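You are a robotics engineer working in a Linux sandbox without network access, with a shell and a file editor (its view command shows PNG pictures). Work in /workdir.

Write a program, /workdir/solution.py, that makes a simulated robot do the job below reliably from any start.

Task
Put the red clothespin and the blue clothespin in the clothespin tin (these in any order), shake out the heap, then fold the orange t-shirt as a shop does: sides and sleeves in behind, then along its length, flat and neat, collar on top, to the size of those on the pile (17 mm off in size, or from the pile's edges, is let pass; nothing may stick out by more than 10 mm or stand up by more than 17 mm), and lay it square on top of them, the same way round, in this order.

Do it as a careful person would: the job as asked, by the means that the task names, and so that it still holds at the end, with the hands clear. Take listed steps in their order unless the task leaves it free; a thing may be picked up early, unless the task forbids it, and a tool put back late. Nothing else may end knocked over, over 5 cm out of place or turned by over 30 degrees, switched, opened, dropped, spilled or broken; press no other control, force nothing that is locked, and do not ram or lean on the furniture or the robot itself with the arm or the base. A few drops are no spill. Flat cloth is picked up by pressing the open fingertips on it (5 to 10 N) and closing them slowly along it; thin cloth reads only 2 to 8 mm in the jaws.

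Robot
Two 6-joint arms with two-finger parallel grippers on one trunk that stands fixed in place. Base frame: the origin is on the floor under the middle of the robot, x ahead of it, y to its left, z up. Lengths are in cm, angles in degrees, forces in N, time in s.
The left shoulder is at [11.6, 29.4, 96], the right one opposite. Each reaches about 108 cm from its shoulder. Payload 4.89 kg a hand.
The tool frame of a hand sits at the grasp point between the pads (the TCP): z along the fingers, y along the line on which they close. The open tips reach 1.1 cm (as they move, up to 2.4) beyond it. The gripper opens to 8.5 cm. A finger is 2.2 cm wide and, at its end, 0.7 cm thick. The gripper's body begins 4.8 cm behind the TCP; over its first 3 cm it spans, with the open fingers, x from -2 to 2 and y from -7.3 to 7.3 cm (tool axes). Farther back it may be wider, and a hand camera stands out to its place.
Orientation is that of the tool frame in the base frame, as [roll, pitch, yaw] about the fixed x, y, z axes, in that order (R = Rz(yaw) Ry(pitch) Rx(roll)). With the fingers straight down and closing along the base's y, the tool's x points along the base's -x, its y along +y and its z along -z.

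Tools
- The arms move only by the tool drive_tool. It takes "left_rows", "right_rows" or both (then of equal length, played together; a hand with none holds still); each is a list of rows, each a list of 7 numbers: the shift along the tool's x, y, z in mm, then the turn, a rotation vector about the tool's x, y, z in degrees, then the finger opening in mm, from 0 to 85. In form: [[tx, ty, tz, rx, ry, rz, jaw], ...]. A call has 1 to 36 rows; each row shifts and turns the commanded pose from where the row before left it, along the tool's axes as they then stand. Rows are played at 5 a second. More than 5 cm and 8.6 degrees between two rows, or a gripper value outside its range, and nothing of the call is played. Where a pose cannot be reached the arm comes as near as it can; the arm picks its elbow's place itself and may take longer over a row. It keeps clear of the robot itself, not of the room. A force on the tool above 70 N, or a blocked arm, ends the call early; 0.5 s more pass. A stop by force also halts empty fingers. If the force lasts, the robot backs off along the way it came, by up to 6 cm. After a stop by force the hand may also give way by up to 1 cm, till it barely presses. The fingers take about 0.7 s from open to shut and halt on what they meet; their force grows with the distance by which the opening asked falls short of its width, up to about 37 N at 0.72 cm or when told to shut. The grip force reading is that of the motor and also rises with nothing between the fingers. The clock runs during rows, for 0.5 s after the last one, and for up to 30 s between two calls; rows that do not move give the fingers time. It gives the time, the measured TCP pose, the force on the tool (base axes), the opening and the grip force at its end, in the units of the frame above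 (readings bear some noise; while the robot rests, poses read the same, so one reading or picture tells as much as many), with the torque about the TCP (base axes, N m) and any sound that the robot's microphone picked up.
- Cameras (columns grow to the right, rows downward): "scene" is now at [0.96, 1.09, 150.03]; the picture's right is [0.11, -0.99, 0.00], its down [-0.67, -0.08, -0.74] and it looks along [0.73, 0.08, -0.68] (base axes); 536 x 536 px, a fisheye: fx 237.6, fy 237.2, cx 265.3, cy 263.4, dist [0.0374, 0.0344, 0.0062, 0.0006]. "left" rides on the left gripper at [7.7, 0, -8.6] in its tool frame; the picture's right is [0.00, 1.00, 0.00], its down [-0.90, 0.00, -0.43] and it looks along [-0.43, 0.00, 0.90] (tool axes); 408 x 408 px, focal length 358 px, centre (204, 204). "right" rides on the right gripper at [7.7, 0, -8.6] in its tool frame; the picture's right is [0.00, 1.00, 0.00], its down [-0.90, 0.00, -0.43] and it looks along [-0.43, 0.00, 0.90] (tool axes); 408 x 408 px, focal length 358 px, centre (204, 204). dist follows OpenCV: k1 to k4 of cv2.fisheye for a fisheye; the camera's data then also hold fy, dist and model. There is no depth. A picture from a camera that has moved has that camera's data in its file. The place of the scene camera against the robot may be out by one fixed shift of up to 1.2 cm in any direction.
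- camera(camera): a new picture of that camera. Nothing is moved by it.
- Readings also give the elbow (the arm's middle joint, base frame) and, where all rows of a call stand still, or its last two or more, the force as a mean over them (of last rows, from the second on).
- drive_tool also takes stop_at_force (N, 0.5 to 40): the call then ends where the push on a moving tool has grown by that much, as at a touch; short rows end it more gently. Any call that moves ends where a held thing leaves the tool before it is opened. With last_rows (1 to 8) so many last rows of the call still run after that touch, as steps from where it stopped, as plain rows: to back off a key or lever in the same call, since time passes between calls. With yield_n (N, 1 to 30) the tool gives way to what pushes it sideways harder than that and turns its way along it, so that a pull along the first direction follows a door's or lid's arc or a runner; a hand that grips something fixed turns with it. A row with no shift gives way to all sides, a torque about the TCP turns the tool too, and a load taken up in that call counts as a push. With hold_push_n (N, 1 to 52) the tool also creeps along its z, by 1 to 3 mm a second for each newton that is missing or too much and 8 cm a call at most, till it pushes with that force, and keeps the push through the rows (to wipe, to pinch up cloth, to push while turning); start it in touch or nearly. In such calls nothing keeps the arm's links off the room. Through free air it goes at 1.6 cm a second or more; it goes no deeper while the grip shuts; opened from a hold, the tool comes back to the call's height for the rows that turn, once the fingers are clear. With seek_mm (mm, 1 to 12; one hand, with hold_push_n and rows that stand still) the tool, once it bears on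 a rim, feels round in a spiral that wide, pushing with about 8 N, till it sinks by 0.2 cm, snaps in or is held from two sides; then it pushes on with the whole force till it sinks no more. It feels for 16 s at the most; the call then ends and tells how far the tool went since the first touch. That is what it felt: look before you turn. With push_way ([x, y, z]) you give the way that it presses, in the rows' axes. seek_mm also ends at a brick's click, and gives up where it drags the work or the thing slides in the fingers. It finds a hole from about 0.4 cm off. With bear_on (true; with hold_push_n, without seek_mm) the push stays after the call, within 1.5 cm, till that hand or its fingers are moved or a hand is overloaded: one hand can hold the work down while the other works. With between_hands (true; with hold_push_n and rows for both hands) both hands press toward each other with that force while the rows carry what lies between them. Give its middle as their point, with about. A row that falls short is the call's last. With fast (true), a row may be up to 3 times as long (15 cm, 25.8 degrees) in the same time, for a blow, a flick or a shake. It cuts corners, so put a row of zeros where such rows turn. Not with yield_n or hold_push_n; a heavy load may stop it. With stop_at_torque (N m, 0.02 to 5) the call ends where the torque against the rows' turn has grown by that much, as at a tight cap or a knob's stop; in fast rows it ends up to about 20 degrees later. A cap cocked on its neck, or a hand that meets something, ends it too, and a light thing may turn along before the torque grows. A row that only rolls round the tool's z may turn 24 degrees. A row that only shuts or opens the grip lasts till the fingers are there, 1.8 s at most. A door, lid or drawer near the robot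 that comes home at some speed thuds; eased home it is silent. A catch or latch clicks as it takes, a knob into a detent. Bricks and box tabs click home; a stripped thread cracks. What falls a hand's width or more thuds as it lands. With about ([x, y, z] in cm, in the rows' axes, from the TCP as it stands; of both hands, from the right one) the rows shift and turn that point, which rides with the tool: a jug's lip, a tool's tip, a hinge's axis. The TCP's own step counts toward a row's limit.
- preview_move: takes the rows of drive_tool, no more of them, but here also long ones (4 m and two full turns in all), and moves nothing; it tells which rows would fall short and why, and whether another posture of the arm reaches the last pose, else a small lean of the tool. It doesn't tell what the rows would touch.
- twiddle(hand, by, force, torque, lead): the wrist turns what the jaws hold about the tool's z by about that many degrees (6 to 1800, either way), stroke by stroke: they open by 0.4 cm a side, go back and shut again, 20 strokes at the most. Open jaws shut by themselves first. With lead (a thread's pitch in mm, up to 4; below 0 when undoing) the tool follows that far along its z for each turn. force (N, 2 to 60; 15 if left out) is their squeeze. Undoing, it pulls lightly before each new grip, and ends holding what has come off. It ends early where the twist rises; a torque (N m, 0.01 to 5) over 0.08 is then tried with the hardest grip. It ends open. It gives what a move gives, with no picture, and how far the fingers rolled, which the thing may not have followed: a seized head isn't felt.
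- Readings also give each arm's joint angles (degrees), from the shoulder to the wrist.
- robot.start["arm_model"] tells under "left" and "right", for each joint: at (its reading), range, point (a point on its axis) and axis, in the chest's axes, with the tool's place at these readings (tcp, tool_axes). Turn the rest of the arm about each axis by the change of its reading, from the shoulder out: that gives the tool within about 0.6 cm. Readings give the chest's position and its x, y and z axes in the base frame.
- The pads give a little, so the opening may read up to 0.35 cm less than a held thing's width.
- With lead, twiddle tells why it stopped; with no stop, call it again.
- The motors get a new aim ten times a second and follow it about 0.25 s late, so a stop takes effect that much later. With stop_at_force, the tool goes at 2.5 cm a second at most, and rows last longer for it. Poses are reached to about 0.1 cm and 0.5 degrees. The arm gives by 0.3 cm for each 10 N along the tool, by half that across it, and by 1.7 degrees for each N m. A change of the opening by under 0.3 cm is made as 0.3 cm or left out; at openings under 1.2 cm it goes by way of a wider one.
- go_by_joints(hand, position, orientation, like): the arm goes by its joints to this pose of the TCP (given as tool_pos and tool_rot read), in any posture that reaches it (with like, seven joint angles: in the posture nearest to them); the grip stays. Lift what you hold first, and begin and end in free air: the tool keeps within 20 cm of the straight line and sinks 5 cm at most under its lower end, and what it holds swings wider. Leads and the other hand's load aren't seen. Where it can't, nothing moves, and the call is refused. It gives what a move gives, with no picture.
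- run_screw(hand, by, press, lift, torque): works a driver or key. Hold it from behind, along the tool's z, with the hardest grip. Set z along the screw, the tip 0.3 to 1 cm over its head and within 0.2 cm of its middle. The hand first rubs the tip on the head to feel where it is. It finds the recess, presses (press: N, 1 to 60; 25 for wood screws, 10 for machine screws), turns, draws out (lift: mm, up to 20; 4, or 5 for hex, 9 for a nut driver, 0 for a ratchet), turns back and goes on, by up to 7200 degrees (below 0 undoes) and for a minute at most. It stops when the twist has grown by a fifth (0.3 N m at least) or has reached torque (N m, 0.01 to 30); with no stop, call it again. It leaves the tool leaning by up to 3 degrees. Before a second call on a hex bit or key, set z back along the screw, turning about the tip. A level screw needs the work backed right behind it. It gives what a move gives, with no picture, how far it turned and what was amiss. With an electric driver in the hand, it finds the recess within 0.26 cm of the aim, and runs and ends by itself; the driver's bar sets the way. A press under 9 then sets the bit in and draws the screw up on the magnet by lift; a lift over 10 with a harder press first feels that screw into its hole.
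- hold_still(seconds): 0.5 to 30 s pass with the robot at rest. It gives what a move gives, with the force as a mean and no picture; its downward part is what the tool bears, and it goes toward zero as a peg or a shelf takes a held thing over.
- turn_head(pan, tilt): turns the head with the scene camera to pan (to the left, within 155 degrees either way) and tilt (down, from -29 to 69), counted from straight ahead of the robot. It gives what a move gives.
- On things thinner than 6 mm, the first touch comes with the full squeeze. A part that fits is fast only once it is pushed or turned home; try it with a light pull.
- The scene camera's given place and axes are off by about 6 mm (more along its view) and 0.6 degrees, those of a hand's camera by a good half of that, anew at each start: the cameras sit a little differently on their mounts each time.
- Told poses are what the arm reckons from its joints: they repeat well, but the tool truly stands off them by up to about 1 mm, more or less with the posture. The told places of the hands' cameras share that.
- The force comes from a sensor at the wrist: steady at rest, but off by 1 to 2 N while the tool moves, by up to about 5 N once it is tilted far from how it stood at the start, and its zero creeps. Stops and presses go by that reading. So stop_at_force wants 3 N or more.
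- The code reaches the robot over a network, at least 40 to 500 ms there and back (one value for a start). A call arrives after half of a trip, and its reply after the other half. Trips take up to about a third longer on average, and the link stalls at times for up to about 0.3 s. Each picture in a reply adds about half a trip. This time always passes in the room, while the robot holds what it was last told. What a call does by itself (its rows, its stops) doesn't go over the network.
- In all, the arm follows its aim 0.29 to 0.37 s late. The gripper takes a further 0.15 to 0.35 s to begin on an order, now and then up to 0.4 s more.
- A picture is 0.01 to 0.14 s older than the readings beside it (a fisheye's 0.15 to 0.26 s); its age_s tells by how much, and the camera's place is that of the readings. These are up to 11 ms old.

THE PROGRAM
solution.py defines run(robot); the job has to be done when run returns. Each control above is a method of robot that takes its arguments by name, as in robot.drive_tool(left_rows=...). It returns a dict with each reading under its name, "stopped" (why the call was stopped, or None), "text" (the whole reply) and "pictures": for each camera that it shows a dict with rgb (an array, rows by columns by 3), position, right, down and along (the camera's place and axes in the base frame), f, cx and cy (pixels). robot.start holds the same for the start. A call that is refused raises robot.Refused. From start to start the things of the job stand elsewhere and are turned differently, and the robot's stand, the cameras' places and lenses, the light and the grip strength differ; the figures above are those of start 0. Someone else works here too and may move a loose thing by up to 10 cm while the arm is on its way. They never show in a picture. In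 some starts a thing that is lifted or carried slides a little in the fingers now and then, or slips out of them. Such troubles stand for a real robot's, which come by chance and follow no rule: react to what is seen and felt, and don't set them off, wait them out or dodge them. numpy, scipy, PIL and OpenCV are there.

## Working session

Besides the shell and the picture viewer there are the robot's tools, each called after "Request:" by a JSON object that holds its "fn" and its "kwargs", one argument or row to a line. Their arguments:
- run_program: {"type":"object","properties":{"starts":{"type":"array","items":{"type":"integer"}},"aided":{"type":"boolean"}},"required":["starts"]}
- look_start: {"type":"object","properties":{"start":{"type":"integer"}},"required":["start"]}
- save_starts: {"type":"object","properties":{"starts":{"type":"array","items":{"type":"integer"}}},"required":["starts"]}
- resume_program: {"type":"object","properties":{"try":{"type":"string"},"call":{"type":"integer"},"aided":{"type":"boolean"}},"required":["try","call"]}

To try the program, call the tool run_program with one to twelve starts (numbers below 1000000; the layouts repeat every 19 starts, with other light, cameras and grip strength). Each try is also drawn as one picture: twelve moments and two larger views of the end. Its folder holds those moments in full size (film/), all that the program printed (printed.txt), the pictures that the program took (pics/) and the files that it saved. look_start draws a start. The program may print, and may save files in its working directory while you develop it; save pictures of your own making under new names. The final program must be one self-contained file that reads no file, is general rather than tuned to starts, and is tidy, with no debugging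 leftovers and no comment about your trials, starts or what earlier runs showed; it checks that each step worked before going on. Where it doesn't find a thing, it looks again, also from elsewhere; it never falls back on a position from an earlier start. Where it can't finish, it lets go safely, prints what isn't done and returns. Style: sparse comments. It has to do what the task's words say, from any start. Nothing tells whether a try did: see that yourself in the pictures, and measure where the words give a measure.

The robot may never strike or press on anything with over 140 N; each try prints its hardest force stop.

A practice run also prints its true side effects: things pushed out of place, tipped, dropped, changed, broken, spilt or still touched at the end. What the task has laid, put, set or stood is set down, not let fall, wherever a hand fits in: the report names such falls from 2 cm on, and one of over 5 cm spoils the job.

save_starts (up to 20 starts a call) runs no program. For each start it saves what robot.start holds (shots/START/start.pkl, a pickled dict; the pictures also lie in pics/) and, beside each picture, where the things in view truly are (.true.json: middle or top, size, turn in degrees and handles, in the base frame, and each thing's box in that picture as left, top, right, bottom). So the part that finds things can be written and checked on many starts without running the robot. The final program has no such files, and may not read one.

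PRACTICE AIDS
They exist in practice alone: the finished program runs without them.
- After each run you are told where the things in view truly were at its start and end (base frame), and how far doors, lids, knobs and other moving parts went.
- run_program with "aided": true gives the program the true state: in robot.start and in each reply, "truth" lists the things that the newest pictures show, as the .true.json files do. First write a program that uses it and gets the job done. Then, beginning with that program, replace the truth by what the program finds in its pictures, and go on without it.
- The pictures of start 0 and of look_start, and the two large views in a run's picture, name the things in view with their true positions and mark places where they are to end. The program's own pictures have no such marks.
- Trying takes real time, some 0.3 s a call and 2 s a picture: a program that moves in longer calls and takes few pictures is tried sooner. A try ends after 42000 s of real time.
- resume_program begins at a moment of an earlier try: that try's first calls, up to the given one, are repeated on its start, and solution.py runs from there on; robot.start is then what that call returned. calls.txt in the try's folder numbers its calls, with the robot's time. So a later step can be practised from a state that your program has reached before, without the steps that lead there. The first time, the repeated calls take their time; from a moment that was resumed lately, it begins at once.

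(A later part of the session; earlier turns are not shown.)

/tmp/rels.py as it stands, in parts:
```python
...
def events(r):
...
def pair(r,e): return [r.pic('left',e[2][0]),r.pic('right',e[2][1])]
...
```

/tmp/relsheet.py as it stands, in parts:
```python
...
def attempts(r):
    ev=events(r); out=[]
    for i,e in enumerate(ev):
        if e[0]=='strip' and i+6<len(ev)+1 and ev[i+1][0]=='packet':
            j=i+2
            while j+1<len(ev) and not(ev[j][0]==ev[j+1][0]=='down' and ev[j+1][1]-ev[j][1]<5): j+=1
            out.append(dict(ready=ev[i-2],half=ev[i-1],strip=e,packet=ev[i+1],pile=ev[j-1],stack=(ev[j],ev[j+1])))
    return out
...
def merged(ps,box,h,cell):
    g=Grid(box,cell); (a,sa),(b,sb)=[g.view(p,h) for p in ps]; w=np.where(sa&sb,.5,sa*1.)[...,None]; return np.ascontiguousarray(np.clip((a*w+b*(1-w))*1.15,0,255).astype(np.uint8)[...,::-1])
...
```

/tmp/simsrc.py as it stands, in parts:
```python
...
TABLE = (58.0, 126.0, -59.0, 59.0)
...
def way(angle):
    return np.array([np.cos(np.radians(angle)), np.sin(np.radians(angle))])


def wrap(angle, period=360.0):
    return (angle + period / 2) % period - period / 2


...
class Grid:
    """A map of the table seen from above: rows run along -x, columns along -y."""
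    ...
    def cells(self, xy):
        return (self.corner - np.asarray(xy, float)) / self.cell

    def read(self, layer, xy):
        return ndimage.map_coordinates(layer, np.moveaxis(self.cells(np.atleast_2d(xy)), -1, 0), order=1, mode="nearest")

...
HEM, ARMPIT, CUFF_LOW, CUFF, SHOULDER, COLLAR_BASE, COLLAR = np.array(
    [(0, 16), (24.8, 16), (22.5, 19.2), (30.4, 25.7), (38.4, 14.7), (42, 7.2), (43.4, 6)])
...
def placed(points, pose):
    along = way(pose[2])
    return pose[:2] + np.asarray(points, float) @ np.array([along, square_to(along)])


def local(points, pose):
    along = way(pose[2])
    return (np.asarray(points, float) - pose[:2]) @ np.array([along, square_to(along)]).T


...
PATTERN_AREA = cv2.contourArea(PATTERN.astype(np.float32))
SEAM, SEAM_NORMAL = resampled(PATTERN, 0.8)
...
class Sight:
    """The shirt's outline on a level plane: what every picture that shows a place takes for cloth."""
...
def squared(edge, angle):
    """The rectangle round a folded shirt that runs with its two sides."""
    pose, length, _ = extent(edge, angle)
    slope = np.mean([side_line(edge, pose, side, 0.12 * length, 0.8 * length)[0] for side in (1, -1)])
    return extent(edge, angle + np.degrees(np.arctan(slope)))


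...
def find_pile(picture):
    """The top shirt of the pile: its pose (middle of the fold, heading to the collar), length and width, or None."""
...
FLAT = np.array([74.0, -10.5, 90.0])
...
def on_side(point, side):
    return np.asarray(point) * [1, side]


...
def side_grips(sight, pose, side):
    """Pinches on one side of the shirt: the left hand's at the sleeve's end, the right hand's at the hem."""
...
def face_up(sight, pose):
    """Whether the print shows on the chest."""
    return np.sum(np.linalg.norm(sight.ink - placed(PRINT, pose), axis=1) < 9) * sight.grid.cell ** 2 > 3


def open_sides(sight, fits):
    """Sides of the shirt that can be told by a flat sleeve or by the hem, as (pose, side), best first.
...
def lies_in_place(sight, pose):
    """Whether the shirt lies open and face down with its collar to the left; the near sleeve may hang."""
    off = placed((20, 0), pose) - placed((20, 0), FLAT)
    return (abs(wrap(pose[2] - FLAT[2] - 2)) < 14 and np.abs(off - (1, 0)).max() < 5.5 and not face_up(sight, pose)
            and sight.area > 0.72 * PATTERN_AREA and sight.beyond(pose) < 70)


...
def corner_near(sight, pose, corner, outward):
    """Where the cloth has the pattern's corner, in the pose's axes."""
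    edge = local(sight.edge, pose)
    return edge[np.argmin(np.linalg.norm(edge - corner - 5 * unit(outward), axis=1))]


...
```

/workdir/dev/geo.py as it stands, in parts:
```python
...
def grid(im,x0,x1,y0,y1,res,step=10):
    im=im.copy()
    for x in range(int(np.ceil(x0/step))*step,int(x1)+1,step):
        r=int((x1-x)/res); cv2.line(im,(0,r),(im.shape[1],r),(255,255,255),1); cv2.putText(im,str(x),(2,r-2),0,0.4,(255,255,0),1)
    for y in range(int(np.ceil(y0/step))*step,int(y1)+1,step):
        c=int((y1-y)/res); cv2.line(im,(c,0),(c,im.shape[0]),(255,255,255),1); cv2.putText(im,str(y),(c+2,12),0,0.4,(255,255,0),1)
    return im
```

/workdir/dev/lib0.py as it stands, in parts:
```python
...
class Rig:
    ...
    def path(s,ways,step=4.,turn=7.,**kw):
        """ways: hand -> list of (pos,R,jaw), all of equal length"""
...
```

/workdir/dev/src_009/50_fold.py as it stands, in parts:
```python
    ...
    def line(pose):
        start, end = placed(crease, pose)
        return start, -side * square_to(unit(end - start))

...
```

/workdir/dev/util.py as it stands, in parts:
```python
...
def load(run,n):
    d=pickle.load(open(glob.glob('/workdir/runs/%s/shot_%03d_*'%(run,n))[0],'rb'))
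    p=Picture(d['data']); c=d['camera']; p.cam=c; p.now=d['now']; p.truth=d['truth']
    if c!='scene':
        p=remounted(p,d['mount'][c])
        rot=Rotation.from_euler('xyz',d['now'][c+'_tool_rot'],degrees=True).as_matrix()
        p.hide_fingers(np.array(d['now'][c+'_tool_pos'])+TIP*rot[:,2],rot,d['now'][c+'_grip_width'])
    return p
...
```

View /tmp/o.png

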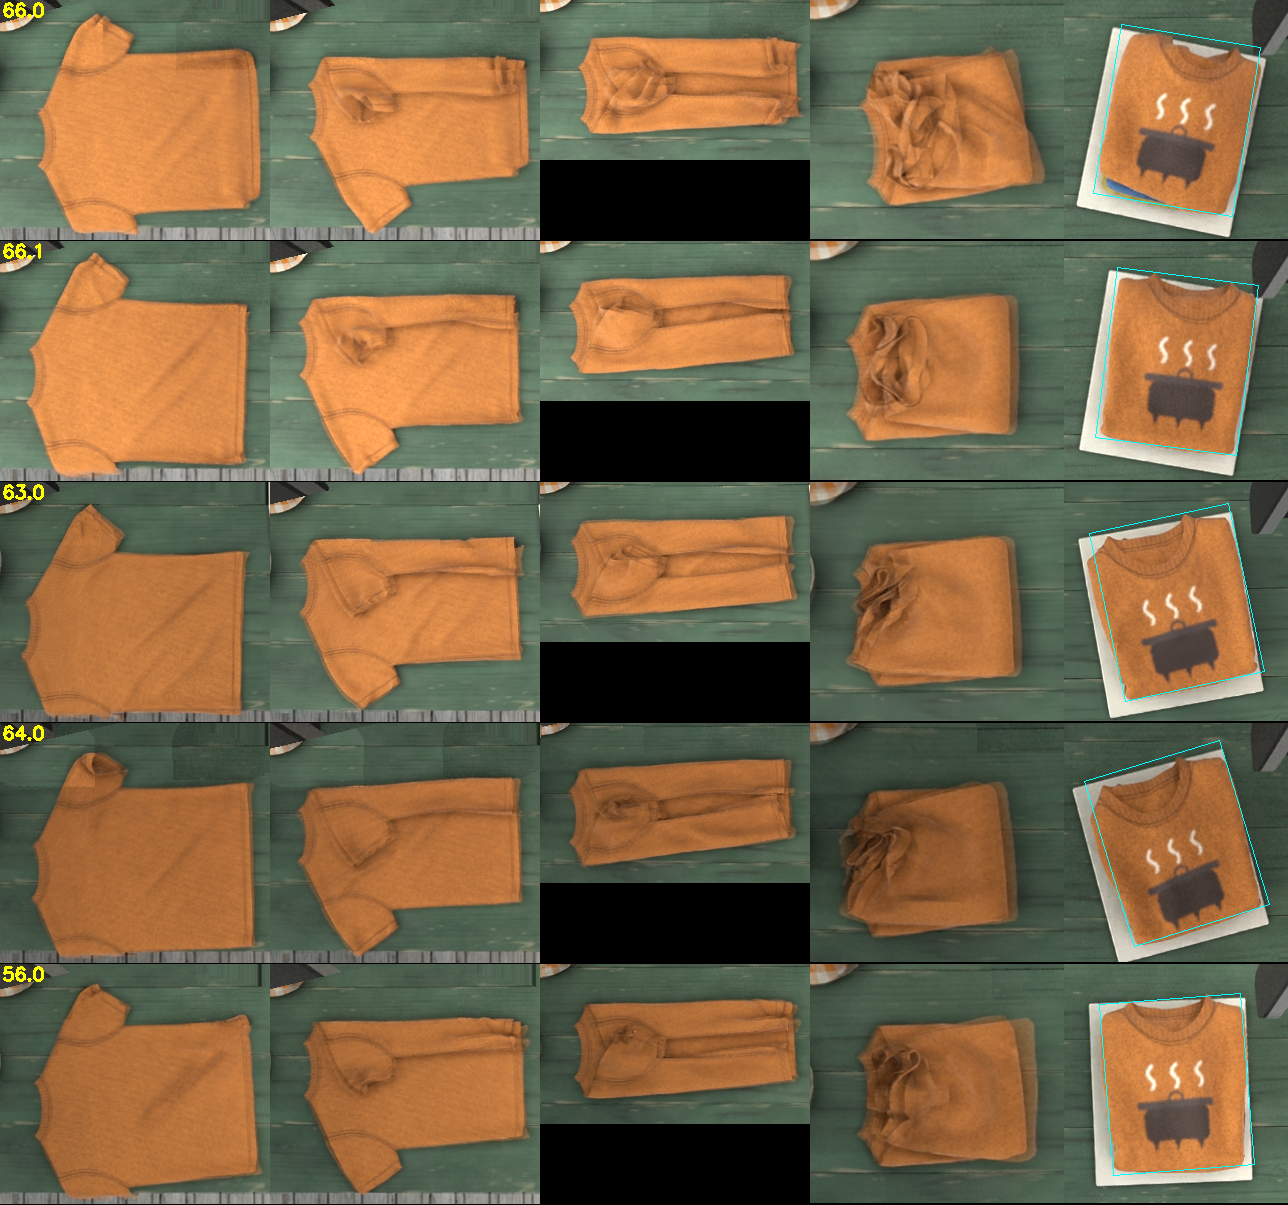

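```bash
cd /workdir/runs; cat > /tmp/relready.py <<'E'
import sys; sys.path.insert(0,'/tmp'); from relsheet import *
np.set_printoptions(suppress=True,linewidth=200)
DB=[]
for k in map(int,sys.argv[2:]):
    r=Run(sys.argv[1]+'_start%d'%k); ev=events(r); ready={a['ready'][1] for a in attempts(r)}; half={a['half'][1] for a in attempts(r)}
    for i,e in enumerate(ev):
        if e[0]!='survey' or e[1] in half: continue
        ps=pair(r,e)
        try: s=Sight(ps)
        except Trouble: continue
        rec=dict(k=k,t=e[1],ready=e[1] in ready,area=s.area/PATTERN_AREA,idx=e[2],run=r.d[-11:],place=False)
        if s.area>.6*PATTERN_AREA:
            fits=sorted(((sc+8*(abs(wrap(p[2]-FLAT[2]))<25),p) for sc,p in s.fits()),key=lambda f:-f[0]); p=fits[0][1]
            with contextlib.redirect_stdout(io.StringIO()): rec['place']=lies_in_place(s,p)
            rec.update(pose=p,score=fits[0][0],up=face_up(s,p))
        DB.append(rec)
pickle.dump(DB,open('/tmp/db_%s_%s.pkl'%(sys.argv[1],sys.argv[2]),'wb'))
E
(python3 /tmp/relready.py 013 55 56 57 58 59 60 & python3 /tmp/relready.py 013 61 62 63 64 65 66; wait); cat > /tmp/relready2.py <<'E'
import sys; sys.path.insert(0,'/tmp'); from relsheet import *
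np.set_printoptions(suppress=True,linewidth=200)
DB=sum((pickle.load(open(f,'rb')) for f in sorted(glob.glob('/tmp/db_%s_*.pkl'%sys.argv[1]))),[]); ims=[]; last=None
for d in DB:
    if d['k']!=last: print('---',d['k']); last=d['k']; r=Run(d['run'])
    if not d['place']: print('   (%.0f a%.2f%s)'%(d['t'],d['area'],' up' if d.get('up') else ''),end=''); continue
    ps=[r.pic('left',d['idx'][0]),r.pic('right',d['idx'][1])]; s=Sight(ps); p=d['pose']
    o=placed(SEAM,p); m=np.abs(s.grid.read(s.depth,o)); neck=m[(SEAM[:,0]>SHOULDER[0])&(abs(SEAM[:,1])<11)].max(); body=m[(o[:,0]>TABLE[0]+1)&(SEAM[:,0]<CUFF_LOW[0]-2)]
    sl=m[(SEAM[:,1]<-16.5)&(SEAM[:,0]>20)]; cuff=corner_near(s,p,on_side(CUFF,-1),(.1,-1))-on_side(CUFF,-1)
    print('\n%d %4.0f %s neck %.1f body %.2f %.1f sleeve %.2f %.1f cuff %s |%.1f|'%(d['k'],d['t'],'READY' if d['ready'] else '     ',neck,body.mean(),body.max(),sl.mean(),sl.max(),cuff.round(1),np.linalg.norm(cuff)),p.round(1),end='')
    im=merged(ps,(56,104,-16,38),.3,.26); cv2.putText(im,'%d %.0f %s'%(d['k'],d['t'],'R'*d['ready']),(95,14),0,.45,(0,255,255),1); ims.append(im)
ims+=[ims[0]*0]*(-len(ims)%7); cv2.imwrite('/tmp/o.png',np.vstack([np.hstack(ims[i:i+7]) for i in range(0,len(ims),7)]))
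E
python3 /tmp/relready2.py 013
```

```text
--- 55
   (110 a0.19)   (150 a0.31)   (185 a0.31)   (218 a0.56)   (291 a0.30)   (325 a0.44)   (356 a0.62 up)
55  409       neck 1.7 body 1.91 4.6 sleeve 0.25 0.7 cuff [-0.5  0.5] |0.7| [ 77.4 -10.6  93.2]
55  421       neck 2.4 body 1.57 5.2 sleeve 0.26 0.9 cuff [-0.2  0.2] |0.3| [ 77.  -11.4  93.3]
55  433       neck 1.1 body 0.62 1.4 sleeve 0.54 1.3 cuff [-0.   0.8] |0.8| [ 78.5 -12.4  94.8]   (454 a0.77)   (487 a0.30)   (516 a0.36)   (549 a0.35)
55  584       neck 5.4 body 1.11 4.3 sleeve 0.49 1.0 cuff [-0.9  0.6] |1.1| [ 74.8 -10.2 103. ]   (622 a0.87)
55  660       neck 5.2 body 0.48 1.8 sleeve 2.58 4.7 cuff [3.2 3.6] |4.8| [ 71.4 -10.8  84.7]   (698 a0.87)   (741 a0.85 up)
55  780       neck 1.1 body 1.09 2.7 sleeve 0.42 0.9 cuff [-0.5  0.6] |0.8| [ 75.8 -10.7  89.7]
55  792 READY neck 0.9 body 0.87 2.9 sleeve 0.56 1.0 cuff [-0.2  0.6] |0.7| [ 75.7 -11.   89.4]--- 56
   (100 a0.17)   (132 a0.29)   (167 a0.31)   (199 a0.57)   (255 a0.72)   (294 a0.79)   (331 a0.92)   (364 a0.93 up)
56  401 READY neck 0.8 body 0.45 1.4 sleeve 0.41 1.1 cuff [-0.5  1. ] |1.1| [ 77.6 -12.4  94.6]--- 57
   (101 a0.17)   (136 a0.31)   (168 a0.35)   (200 a0.60)
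57  246       neck 2.4 body 2.94 6.9 sleeve 0.39 1.7 cuff [0.1 0.5] |0.5| [ 83.4 -13.6 104.9]   (258 a0.84)   (269 a0.85)
57  281       neck 1.6 body 1.48 5.0 sleeve 1.83 3.6 cuff [2.5 1.7] |3.0| [ 81.4 -14.8  99.8]
57  292       neck 1.0 body 1.51 3.3 sleeve 2.25 4.0 cuff [2.2 3.5] |4.1| [ 84.5 -14.8 102.1]
57  334       neck 3.9 body 1.02 3.3 sleeve 3.16 5.0 cuff [2.9 4.3] |5.2| [ 73.1 -12.2  84.6]   (373 a0.90)   (413 a0.91 up)
57  446 READY neck 1.5 body 0.38 0.8 sleeve 1.36 3.2 cuff [ 1.7 -0.1] |1.7| [ 73.5 -10.4  88. ]   (586 a0.22)   (615 a0.23)   (643 a0.30)   (684 a0.34)   (714 a0.44)   (746 a0.56)   (784 a0.80 up)   (822 a0.68)   (862 a0.88)   (903 a0.90 up)
57  936 READY neck 1.4 body 0.89 1.9 sleeve 0.96 1.8 cuff [ 0.3 -0.4] |0.5| [74.2 -9.9 87.7]--- 58
   (102 a0.18)   (151 a0.41)   (178 a0.41)   (212 a0.63 up)   (246 a0.93 up)
58  280 READY neck 1.0 body 0.43 1.2 sleeve 0.50 1.1 cuff [0.1 0.6] |0.7| [ 76.8 -11.1  90.3]--- 59
   (113 a0.18)   (146 a0.28)   (182 a0.28)   (217 a0.70 up)   (268 a0.72)
59  304       neck 8.1 body 0.71 3.7 sleeve 2.77 4.2 cuff [-0.8  4.3] |4.4| [ 73.9 -10.9  90.9]
59  316       neck 6.8 body 0.54 2.3 sleeve 2.95 4.8 cuff [1.  4.7] |4.8| [ 72.7 -12.2  88.4]   (355 a0.85)   (397 a0.86 up)
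59  442 READY neck 1.7 body 0.47 1.3 sleeve 2.52 4.7 cuff [2.5 4.3] |5.0| [ 76.1 -12.7  91.7]   (599 a0.24)   (637 a0.20)   (666 a0.25)   (704 a0.33)   (735 a0.43)   (770 a0.74)   (827 a0.76 up)
59  866 READY neck 1.0 body 0.19 0.5 sleeve 0.49 1.3 cuff [-0.2  0.3] |0.3| [ 76.2 -11.9  91.5]--- 60
   (88 a0.19)   (114 a0.25)   (147 a0.33)   (177 a0.67 up)   (229 a0.67)   (265 a0.71)   (302 a0.75)   (334 a0.82 up)
60  370       neck 3.6 body 1.05 3.9 sleeve 0.40 1.2 cuff [-1.   0.7] |1.2| [73.6 -8.3 86.3]
60  380       neck 3.1 body 0.93 3.2 sleeve 0.32 0.6 cuff [-1.   0.4] |1.1| [73.5 -9.5 87.8]
60  411       neck 4.2 body 0.83 2.7 sleeve 3.07 5.9 cuff [3.5 4.8] |5.9| [ 72.9 -10.2  86.7]   (449 a0.55)   (487 a0.79 up)
60  523       neck 6.2 body 0.46 1.3 sleeve 3.33 6.3 cuff [1.7 6.1] |6.3| [71.  -7.5 78.5]
60  558       neck 0.8 body 2.70 7.5 sleeve 2.83 4.3 cuff [3.4 2.1] |4.0| [ 74.9 -14.   87.2]
60  569       neck 2.4 body 0.66 2.4 sleeve 0.34 1.0 cuff [-1.1  0.8] |1.4| [ 73.9 -13.1  89. ]
60  580       neck 2.3 body 0.50 1.5 sleeve 0.46 1.3 cuff [-1.   1.1] |1.4| [ 73.2 -13.2  88.1]
60  589 READY neck 2.7 body 0.32 1.0 sleeve 1.01 2.2 cuff [-1.8  1.7] |2.4| [ 72.2 -13.7  87.4]   (724 a0.24)   (752 a0.21)   (777 a0.24)   (810 a0.32)   (836 a0.36)   (879 a0.51)   (928 a0.45)   (961 a0.62 up)   (999 a0.93 up)
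60 1030       neck 1.6 body 0.61 2.0 sleeve 0.40 0.8 cuff [0.1 0.7] |0.7| [ 76.5 -11.2  92.3]
60 1041 READY neck 1.6 body 0.61 2.0 sleeve 0.41 0.8 cuff [-0.4  0.5] |0.7| [ 76.5 -11.3  92.3]--- 61
   (105 a0.18)   (135 a0.27)   (165 a0.39)   (199 a0.66 up)
61  246       neck 2.0 body 0.34 0.8 sleeve 0.31 0.8 cuff [-0.8  0.5] |1.0| [ 75.9 -10.7  90.4]
61  280 READY neck 1.1 body 0.39 1.0 sleeve 1.01 2.8 cuff [0.4 1. ] |1.0| [ 75.  -11.9  97.5]--- 62
   (89 a0.19)   (120 a0.26)   (147 a0.31)   (179 a0.59)   (230 a0.40)   (256 a0.64 up)   (293 a0.92 up)
62  328 READY neck 1.0 body 0.35 1.5 sleeve 1.13 2.5 cuff [1.4 2.1] |2.5| [ 76.3 -12.5  94.5]--- 63
   (100 a0.18)   (120 a0.19)   (154 a0.34)   (189 a0.51)   (226 a0.92 up)
63  264 READY neck 0.8 body 0.33 0.6 sleeve 0.59 1.5 cuff [-0.3  0.2] |0.3| [ 73.8 -10.2  90. ]--- 64
   (89 a0.18)   (130 a0.29)   (164 a0.31)   (195 a0.44)   (226 a0.66)   (260 a0.61)
64  290       neck 6.9 body 0.61 1.7 sleeve 2.04 4.1 cuff [-1.9  3.8] |4.2| [76.4 -9.1 90.9]
64  321       neck 8.1 body 0.26 0.6 sleeve 1.79 3.4 cuff [-0.   3.5] |3.5| [ 74.5 -11.   94.2]   (356 a0.94)   (398 a0.95 up)
64  433 READY neck 0.7 body 0.26 0.6 sleeve 0.84 1.9 cuff [0.8 1.8] |2.0| [ 75.6 -11.9  92.9]--- 65
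   (116 a0.18)   (153 a0.28)   (186 a0.30)   (222 a0.64 up)   (272 a0.81)   (313 a0.91 up)
65  350 READY neck 1.1 body 0.24 0.5 sleeve 2.62 4.7 cuff [2.8 3.9] |4.8| [ 75.8 -11.1  86.1]   (517 a0.22)   (557 a0.19)   (589 a0.28)   (620 a0.42)   (653 a0.37)   (689 a0.60 up)   (732 a0.94 up)
65  772 READY neck 0.7 body 0.24 0.5 sleeve 2.10 3.8 cuff [2.  3.2] |3.8| [ 75.1 -12.1  92.4]   (934 a0.17)   (971 a0.22)   (1005 a0.30)   (1034 a0.43)   (1099 a0.30)   (1135 a0.43)   (1166 a0.70)   (1213 a0.69)   (1256 a0.79 up)
65 1298 READY neck 0.7 body 0.22 0.6 sleeve 0.79 1.8 cuff [ 0.1 -0.1] |0.1| [ 73.8 -10.5  89.3]--- 66
   (105 a0.18)   (137 a0.27)   (168 a0.36)   (202 a0.61 up)
66  255       neck 1.2 body 4.44 10.5 sleeve 3.52 6.5 cuff [4.1 5. ] |6.5| [ 78.9 -16.   90. ]   (268 a0.78)   (282 a0.77)   (324 a0.89 up)
66  362       neck 0.9 body 0.82 3.7 sleeve 0.61 1.2 cuff [-0.1  1.2] |1.2| [ 78.1 -12.8  92.8]
66  373       neck 0.9 body 0.64 2.1 sleeve 0.63 1.2 cuff [0.1 1.1] |1.1| [ 78.5 -13.1  93.8]
66  385 READY neck 0.8 body 0.51 2.2 sleeve 0.67 1.2 cuff [0.2 1.3] |1.3| [ 78.7 -13.2  94. ]   (544 a0.19)   (575 a0.17)   (606 a0.24)   (637 a0.37)   (668 a0.35)   (702 a0.60)   (731 a0.68)   (805 a0.89 up)
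66  839 READY neck 0.9 body 0.22 0.8 sleeve 0.54 1.3 cuff [0.2 0.4] |0.4| [ 75.5 -10.8  88.8]
```

View /tmp/o.png

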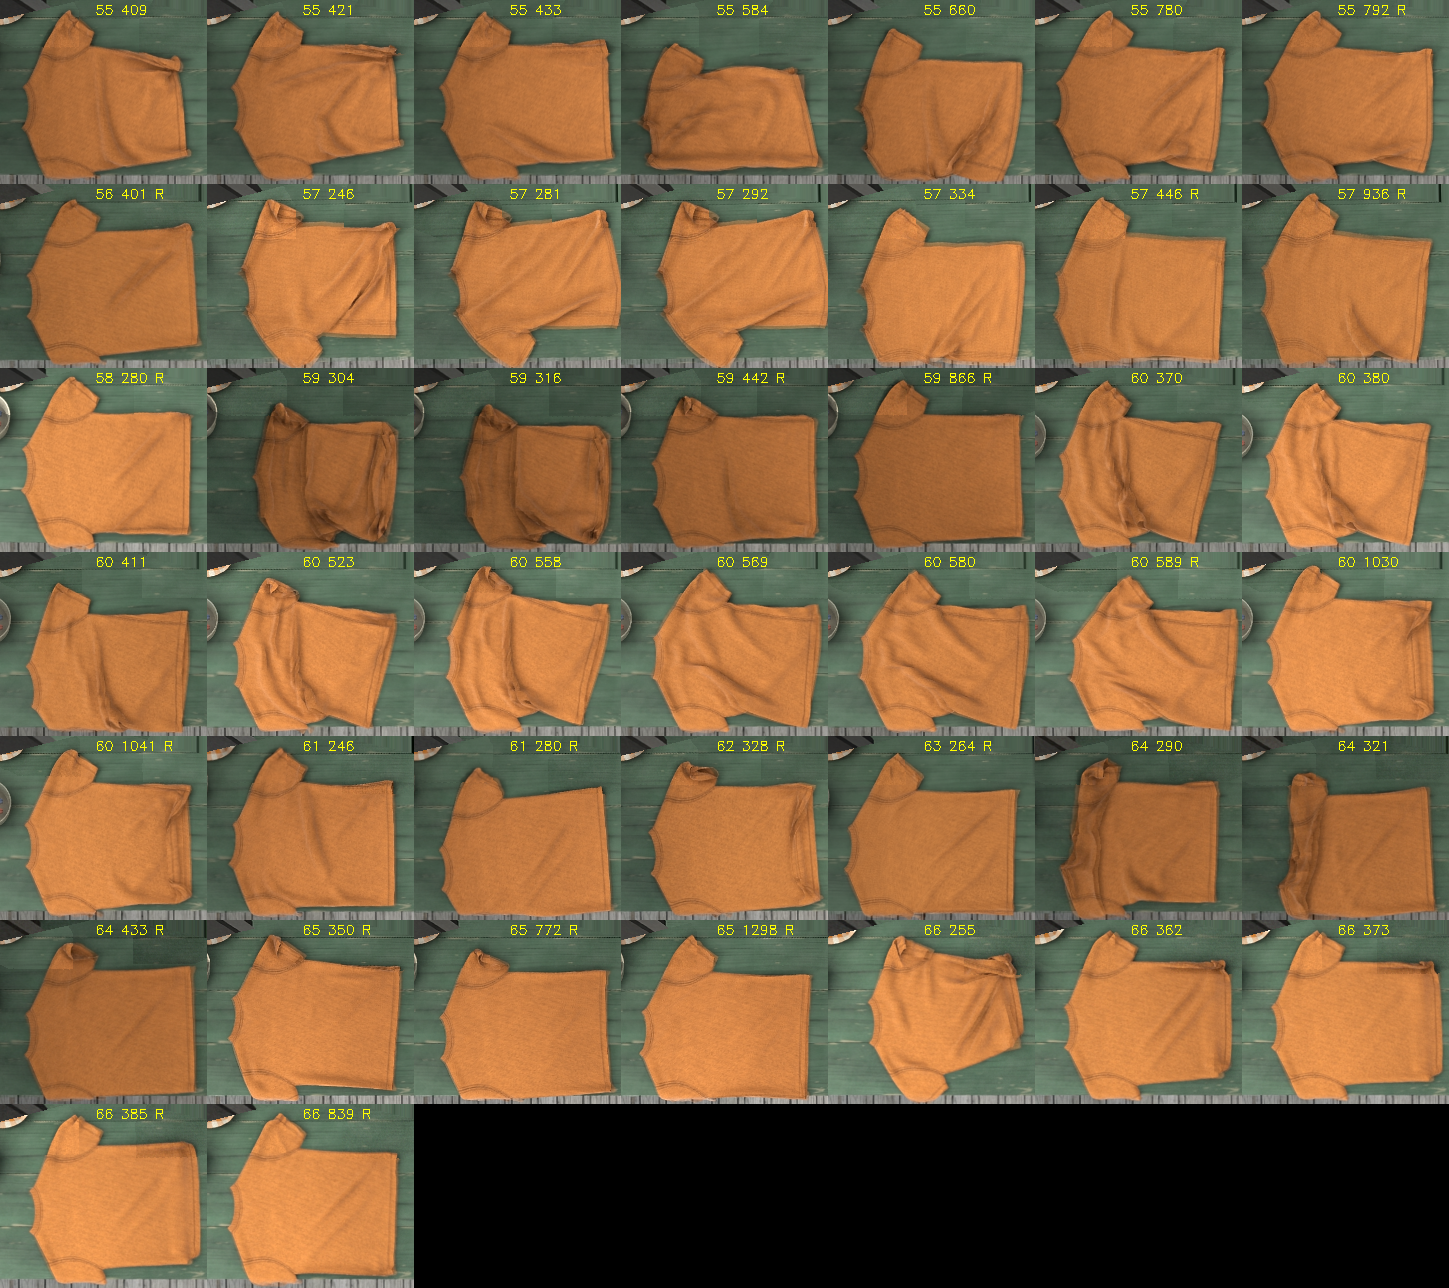

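```bash
cd /workdir/runs; cat > /tmp/relcuff.py <<'E'
import sys; sys.path.insert(0,'/tmp'); from relsheet import *
DB=sum((pickle.load(open(f,'rb')) for f in sorted(glob.glob('/tmp/db_013_*.pkl'))),[]); cols=[]
want=[(59,442),(62,328),(64,433),(65,350),(65,772),(57,446),(61,280),(56,401),(58,280),(59,866),(63,264),(65,1298),(66,839),(60,1030)]
for k,t in want:
    i=next(i for i,d in enumerate(DB) if d['k']==k and abs(d['t']-t)<1); d0,d1=DB[i-1],DB[i]; r=Run(d0['run'])
    ps=[r.pic('left',d0['idx'][0]),r.pic('right',d0['idx'][1])]; s=Sight(ps)
    fits=sorted(((sc+8*(abs(wrap(p[2]-FLAT[2]))<25),p) for sc,p in s.fits()),key=lambda f:-f[0])
    with contextlib.redirect_stdout(io.StringIO()): sd=open_sides(s,fits)[0]
    G=side_grips(s,*sd); xy,cl=G['left']; box=(xy[0]-6,xy[0]+10,xy[1]-10,xy[1]+6); g=Grid(box,.08); a=top(ps[0],box,.3,.08)
    cv2.polylines(a,[np.round(g.cells([xy+1.3*way(cl),xy-1.3*way(cl)])[:,::-1]).astype(np.int32)],0,(255,255,0),2); cv2.putText(a,'%d %d side%+d'%(k,t,sd[1]),(2,14),0,.5,(0,255,255),1)
    c=placed(on_side(CUFF,-1),d1['pose']); b=top(r.pic('left',d1['idx'][0]),(c[0]-13,c[0]+3,c[1]-9,c[1]+7),.3,.08)
    print(k,t,'span %.1f'%np.linalg.norm(xy-G['right'][0]),'grip',on_side(local(xy,sd[0]),sd[1]).round(1),xy.round(1),'dt %.0f'%(d1['t']-d0['t']))
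    cols.append(np.vstack([cv2.resize(x,(200,200)) for x in(a,b)]))
cv2.imwrite('/tmp/o.png',np.vstack([np.hstack(cols[:7]),np.hstack(cols[7:])]))
E
python3 /tmp/relcuff.py; for d in 012_start*; do echo "$d $(grep -h "^SIGHT\|flat?\|^LAID" $d/log.txt | awk '/^SIGHT/&&NF>4{printf "%s ",$5} /^LAID/{printf "(%s) ",($4=="True"?"T":"s")} /flat\?/{sub(/.*\] /,""); printf "[%s] ",$0}' | cut -c1-420)"; done
```

```text
59 442 span 28.8 grip [31.8 23.4] [66.4 20.2] dt 45
62 328 span 32.3 grip [31.4 23.5] [61.  16.2] dt 35
64 433 span 31.7 grip [32.4 23. ] [66.6 24.6] dt 35
65 350 span 31.4 grip [32.5 22.9] [71.  28.2] dt 36
65 772 span 30.6 grip [31.6 23.4] [63.4 20.2] dt 40
57 446 span 31.7 grip [32.1 23.7] [67.2 27.6] dt 33
61 280 span 29.3 grip [30.7 22.9] [98.6 20.2] dt 34
56 401 span 31.8 grip [32.4 23.2] [66.6 22.6] dt 37
58 280 span 27.2 grip [30.8 23.2] [61.8 17.8] dt 34
59 866 span 31.5 grip [31.2 23.7] [69.  26.6] dt 40
63 264 span 29.8 grip [30.6 22.6] [67.4 23.4] dt 38
65 1298 span 29.6 grip [30.7 23.4] [62. 17.] dt 42
66 839 span 30.3 grip [31.8 22.4] [67.6 22.4] dt 34
60 1030 span 29.3 grip [31.  23.3] [62.8 19. ] dt 31
012_start43 line line spread spread side side (s) smooth smooth smooth smooth [neck 1.0 body 1.44 5.94 sleeve 3.3 1.0] side (s) smooth smooth [neck 3.3 body 1.38 3.41 sleeve -1.4 1.25] side (T) 
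012_start44 line line side spread spread spread side (s) 
012_start45 line line spread spread side (T) side (T) side (s) [neck 0.7 body 0.39 0.97 sleeve 3.9 1.0] fold fold length packet stack 
012_start46 line line spread spread side (s) side spread side (s) [neck 1.3 body 0.41 1.34 sleeve 3.3 1.5] fold fold length packet stack stack 
012_start47 
012_start48 line line spread spread side (T) side (s) [neck 1.2 body 0.48 1.15 sleeve 3.3 1.0] fold fold length packet stack 
012_start49 line line spread spread spread line spread side (s) smooth smooth smooth [neck 1.1 body 0.99 5.90 sleeve 3.6 1.0] 
012_start50 line line spread side (s) smooth [neck 3.7 body 0.88 3.07 sleeve -0.6 1.0] side spread side (T) 
012_start51 line line spread side (s) side (s) side (T) side (T) 
012_start52 line line spread side (s) side (s) smooth smooth smooth [neck 1.1 body 0.59 1.15 sleeve 3.6 1.25] fold fold length packet stack stack 
012_start53 line line spread spread side (T) side (s) [neck 1.8 body 0.79 2.34 sleeve 0.9 1.0] fold fold length packet stack stack 
012_start54 line line spread spread side (T) side (s) [neck 0.6 body 0.29 0.77 sleeve 4.6 1.0] fold fold length packet stack stack 
```

View /tmp/o.png

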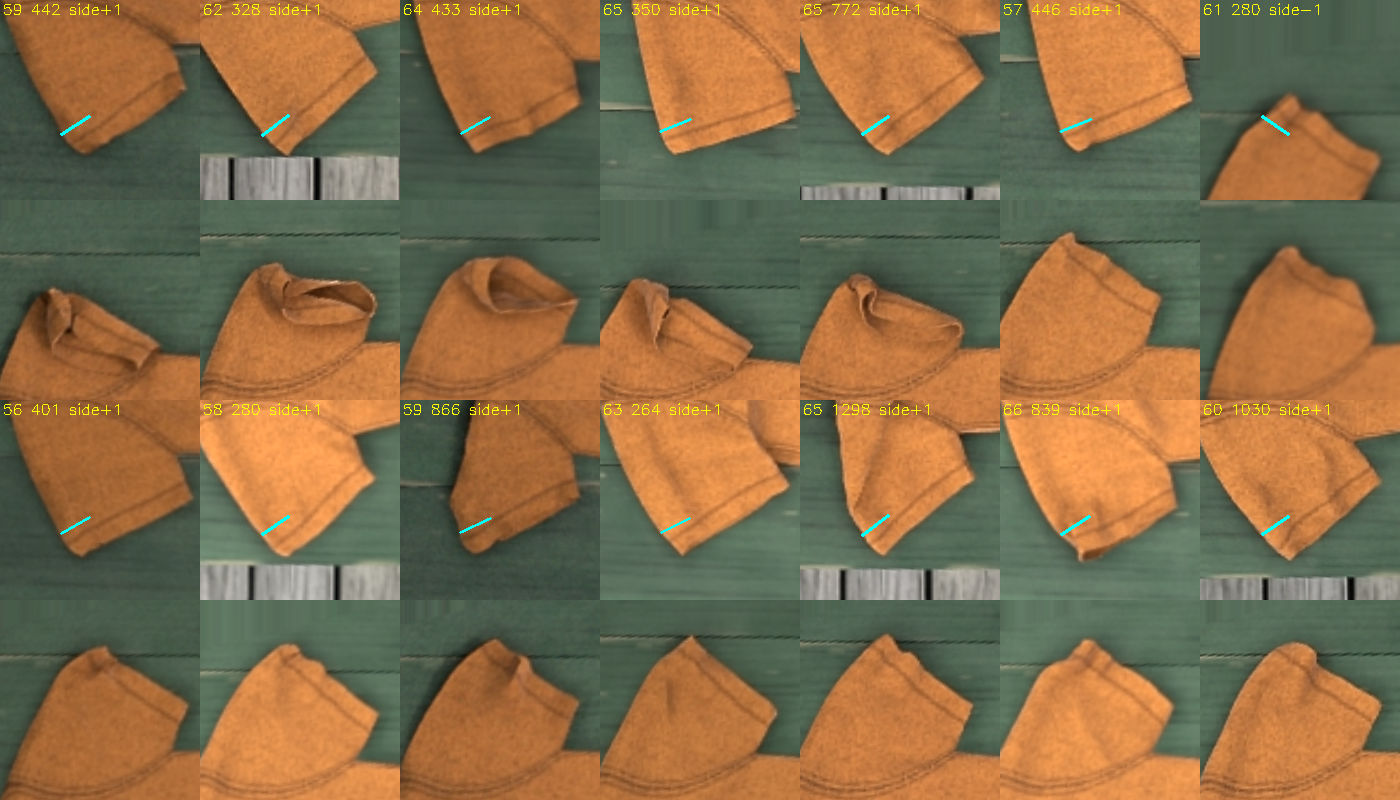

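```bash
cd /workdir/runs; grep -h "^PILE" 012_*/log.txt 011_*/log.txt | grep turned | python3 -c "
import sys,re,ast,numpy as np
o=[]
for l in sys.stdin:
    m=re.match(r'PILE \[(.*?)\] (\S+) (\S+) (\S+) (\{.*\})',l)
    t=ast.literal_eval(m[5]); xy=[float(x) for x in m[1].split()]; k=[x for x in t if 'turn' in x][0]; o.append([xy[0]-t['middle'][0],xy[1]-t['middle'][1],float(m[2])-t[k]-90])
print(t); o=np.array(o); print(len(o),o.mean(0).round(2),o.std(0).round(2))" 2>&1 | cut -c1-400; grep -h "^PILE" 012_start54/log.txt | head -2 | cut -c1-300; cat > /tmp/relout.py <<'E'
import sys; sys.path.insert(0,'/tmp'); from relsheet import *
ims=[]
for k in range(55,67):
    r=Run('013_start%d'%k)
    for n,a in enumerate(attempts(r)):
        f=find_pile(r.pic('right',a['pile'][2])); pile=np.r_[placed((f[1]/2,0),f[0]),f[0][2]]
        ps=[r.pic('right',e[2]) for e in a['stack']]; o=[]
        for p,side in zip(ps,(1,-1)):
            s=Sight([p],5.6); fold,L,W=squared(s.edge,pile[2]); e=local(s.edge,fold); hull=cv2.convexHull(e.astype(np.float32))
            m=(side*e[:,1]>6.5)&(e[:,0]>1)&(e[:,0]<L-1.5); o.append(max(cv2.pointPolygonTest(hull,tuple(map(float,q)),True) for q in e[m]))
        print(k,n,np.round(o,2))
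        if (k,n) in((62,0),(57,1)):
            for p in ps:
                box=(pile[0]-14,pile[0]+14,pile[1]-14,pile[1]+14); im=top(p,box,5.7,.06); g=Grid(box,.06)
                cv2.line(im,(5,8),(5+int(1/.06),8),(0,255,255),3); ims.append(im)
cv2.imwrite('/tmp/o.png',np.vstack([np.hstack(ims[:2]),np.hstack(ims[2:])]))
E
python3 /tmp/relout.py | tr '\n' ';'
```

```text
Traceback (most recent call last):
  File "<string>", line 7, in <module>
    print(t); o=np.array(o); print(len(o),o.mean(0).round(2),o.std(0).round(2))
          ^
NameError: name 't' is not defined
PILE [ 77.02 -39.45] -2.7 21.9 18.2 {'name': 'folded blue t-shirt', 'centre': [77.2, -39.6, 77.9], 'size': [18.9, 22.9, 2.1], 'yaw': -94.0, 'tilt': 0, 'foot_top_z': [76.9, 79.0]}
PILE [ 76.98 -39.51] -2.7 21.9 18.1 {'name': 'folded blue t-shirt', 'centre': [77.2, -39.6, 77.9], 'size': [18.9, 22.9, 2.1], 'yaw': -94.0, 'tilt': 0, 'foot_top_z': [76.9, 79.0]}
55 0 [0.34 0.3 ];56 0 [0.37 0.35];57 0 [0.16 0.47];57 1 [0.22 0.43];58 0 [0.26 0.19];59 0 [0.12 0.17];59 1 [0.22 0.35];60 0 [0.16 0.68];60 1 [0.26 0.2 ];61 0 [0.18 0.17];62 0 [0.29 0.14];63 0 [0.23 0.2 ];64 0 [0.38 0.18];65 0 [0.31 0.2 ];65 1 [0.19 0.49];65 2 [0.2  0.19];66 0 [0.21 0.15];66 1 [0.28 0.21];
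```

View /tmp/o.png

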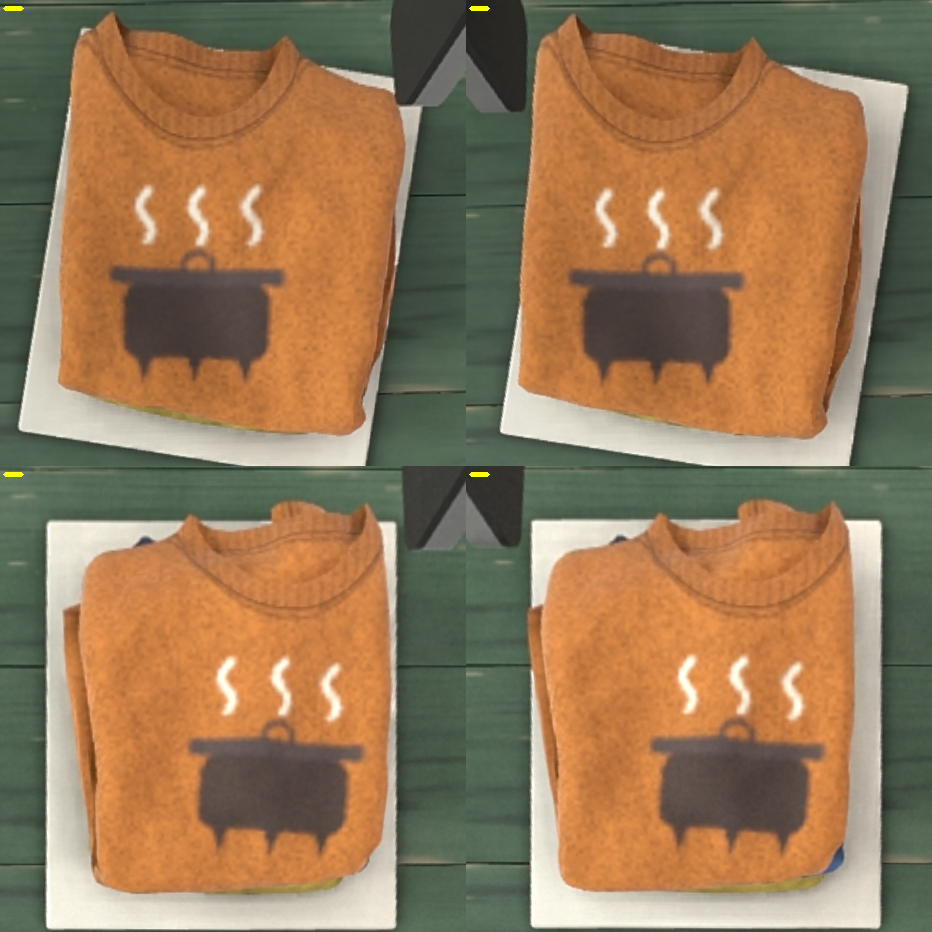

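```bash
cd /workdir; ls; ls dev dev/src; wc -l dev/src/*.py; md5sum solution.py dev/rel_013.py; ls /tmp/*.py; nproc; free -g
```

```text
dev
pics
runs
shots
solution.py
start0
dev:
build.py
cloth.py
devmain.py
e1.py
e2.py
e3.py
e4.py
e5.py
e6.py
e7.py
e8.py
e9.py
fh.py
free.py
geo.py
jit.py
kin.py
lib0.py
mock.py
mounts.pkl
moves.py
old_fold.py
old_handle.py
piles.pkl
rel_013.py
rows.py
sheet.py
sheet2.py
sim.py
simrel.py
sol.py
src
src_008
src_009
src_010
src_011
src_012
src_012b
src_013
t2.py
t_pins.py
util.py
world.py

dev/src:
00_core.py
05_calib.py
10_pins.py
20_sight.py
30_hands.py
40_unfold.py
50_fold.py
60_stack.py
70_run.py
  413 dev/src/00_core.py
   68 dev/src/05_calib.py
  159 dev/src/10_pins.py
  175 dev/src/20_sight.py
  216 dev/src/30_hands.py
  376 dev/src/40_unfold.py
  147 dev/src/50_fold.py
  258 dev/src/60_stack.py
   38 dev/src/70_run.py
 1850 total
6ebbf666dd8c633763930f9739de8371  solution.py
6ebbf666dd8c633763930f9739de8371  dev/rel_013.py
/tmp/a.py
/tmp/ang.py
/tmp/big.py
/tmp/bv.py
/tmp/col.py
/tmp/ds.py
/tmp/e10.py
/tmp/ev.py
/tmp/ev2.py
/tmp/ev3.py
/tmp/ev4.py
/tmp/f1.py
/tmp/f2.py
/tmp/fin.py
/tmp/fl.py
/tmp/fr.py
/tmp/g.py
/tmp/g2.py
/tmp/gp.py
/tmp/lint.py
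/tmp/meas.py
/tmp/n.py
/tmp/p1.py
/tmp/p2.py
/tmp/pin2.py
/tmp/pin3.py
/tmp/ps.py
/tmp/pt.py
/tmp/pt2.py
/tmp/pv.py
/tmp/r.py
/tmp/rc.py
/tmp/rc2.py
/tmp/rel.py
/tmp/rel_before.py
/tmp/relcuff.py
/tmp/rele.py
/tmp/relm.py
/tmp/relnum.py
/tmp/relout.py
/tmp/relready.py
/tmp/relready2.py
/tmp/rels.py
/tmp/relsheet.py
/tmp/relv.py
/tmp/sc.py
/tmp/seq.py
/tmp/sheet.py
/tmp/simsrc.py
/tmp/st.py
/tmp/st2.py
/tmp/st3.py
/tmp/t1.py
/tmp/t2.py
/tmp/t3.py
/tmp/t4.py
/tmp/tin.py
/tmp/tin2.py
/tmp/tr.py
/tmp/wb.py
/tmp/x1.py
/tmp/x2.py
/tmp/x3.py
/tmp/x4.py
/tmp/x5.py
/tmp/x6.py
/tmp/x7.py
2
               total        used        free      shared  buff/cache   available
Mem:               3           0           3           0           0           3
Swap:              0           0           0
```

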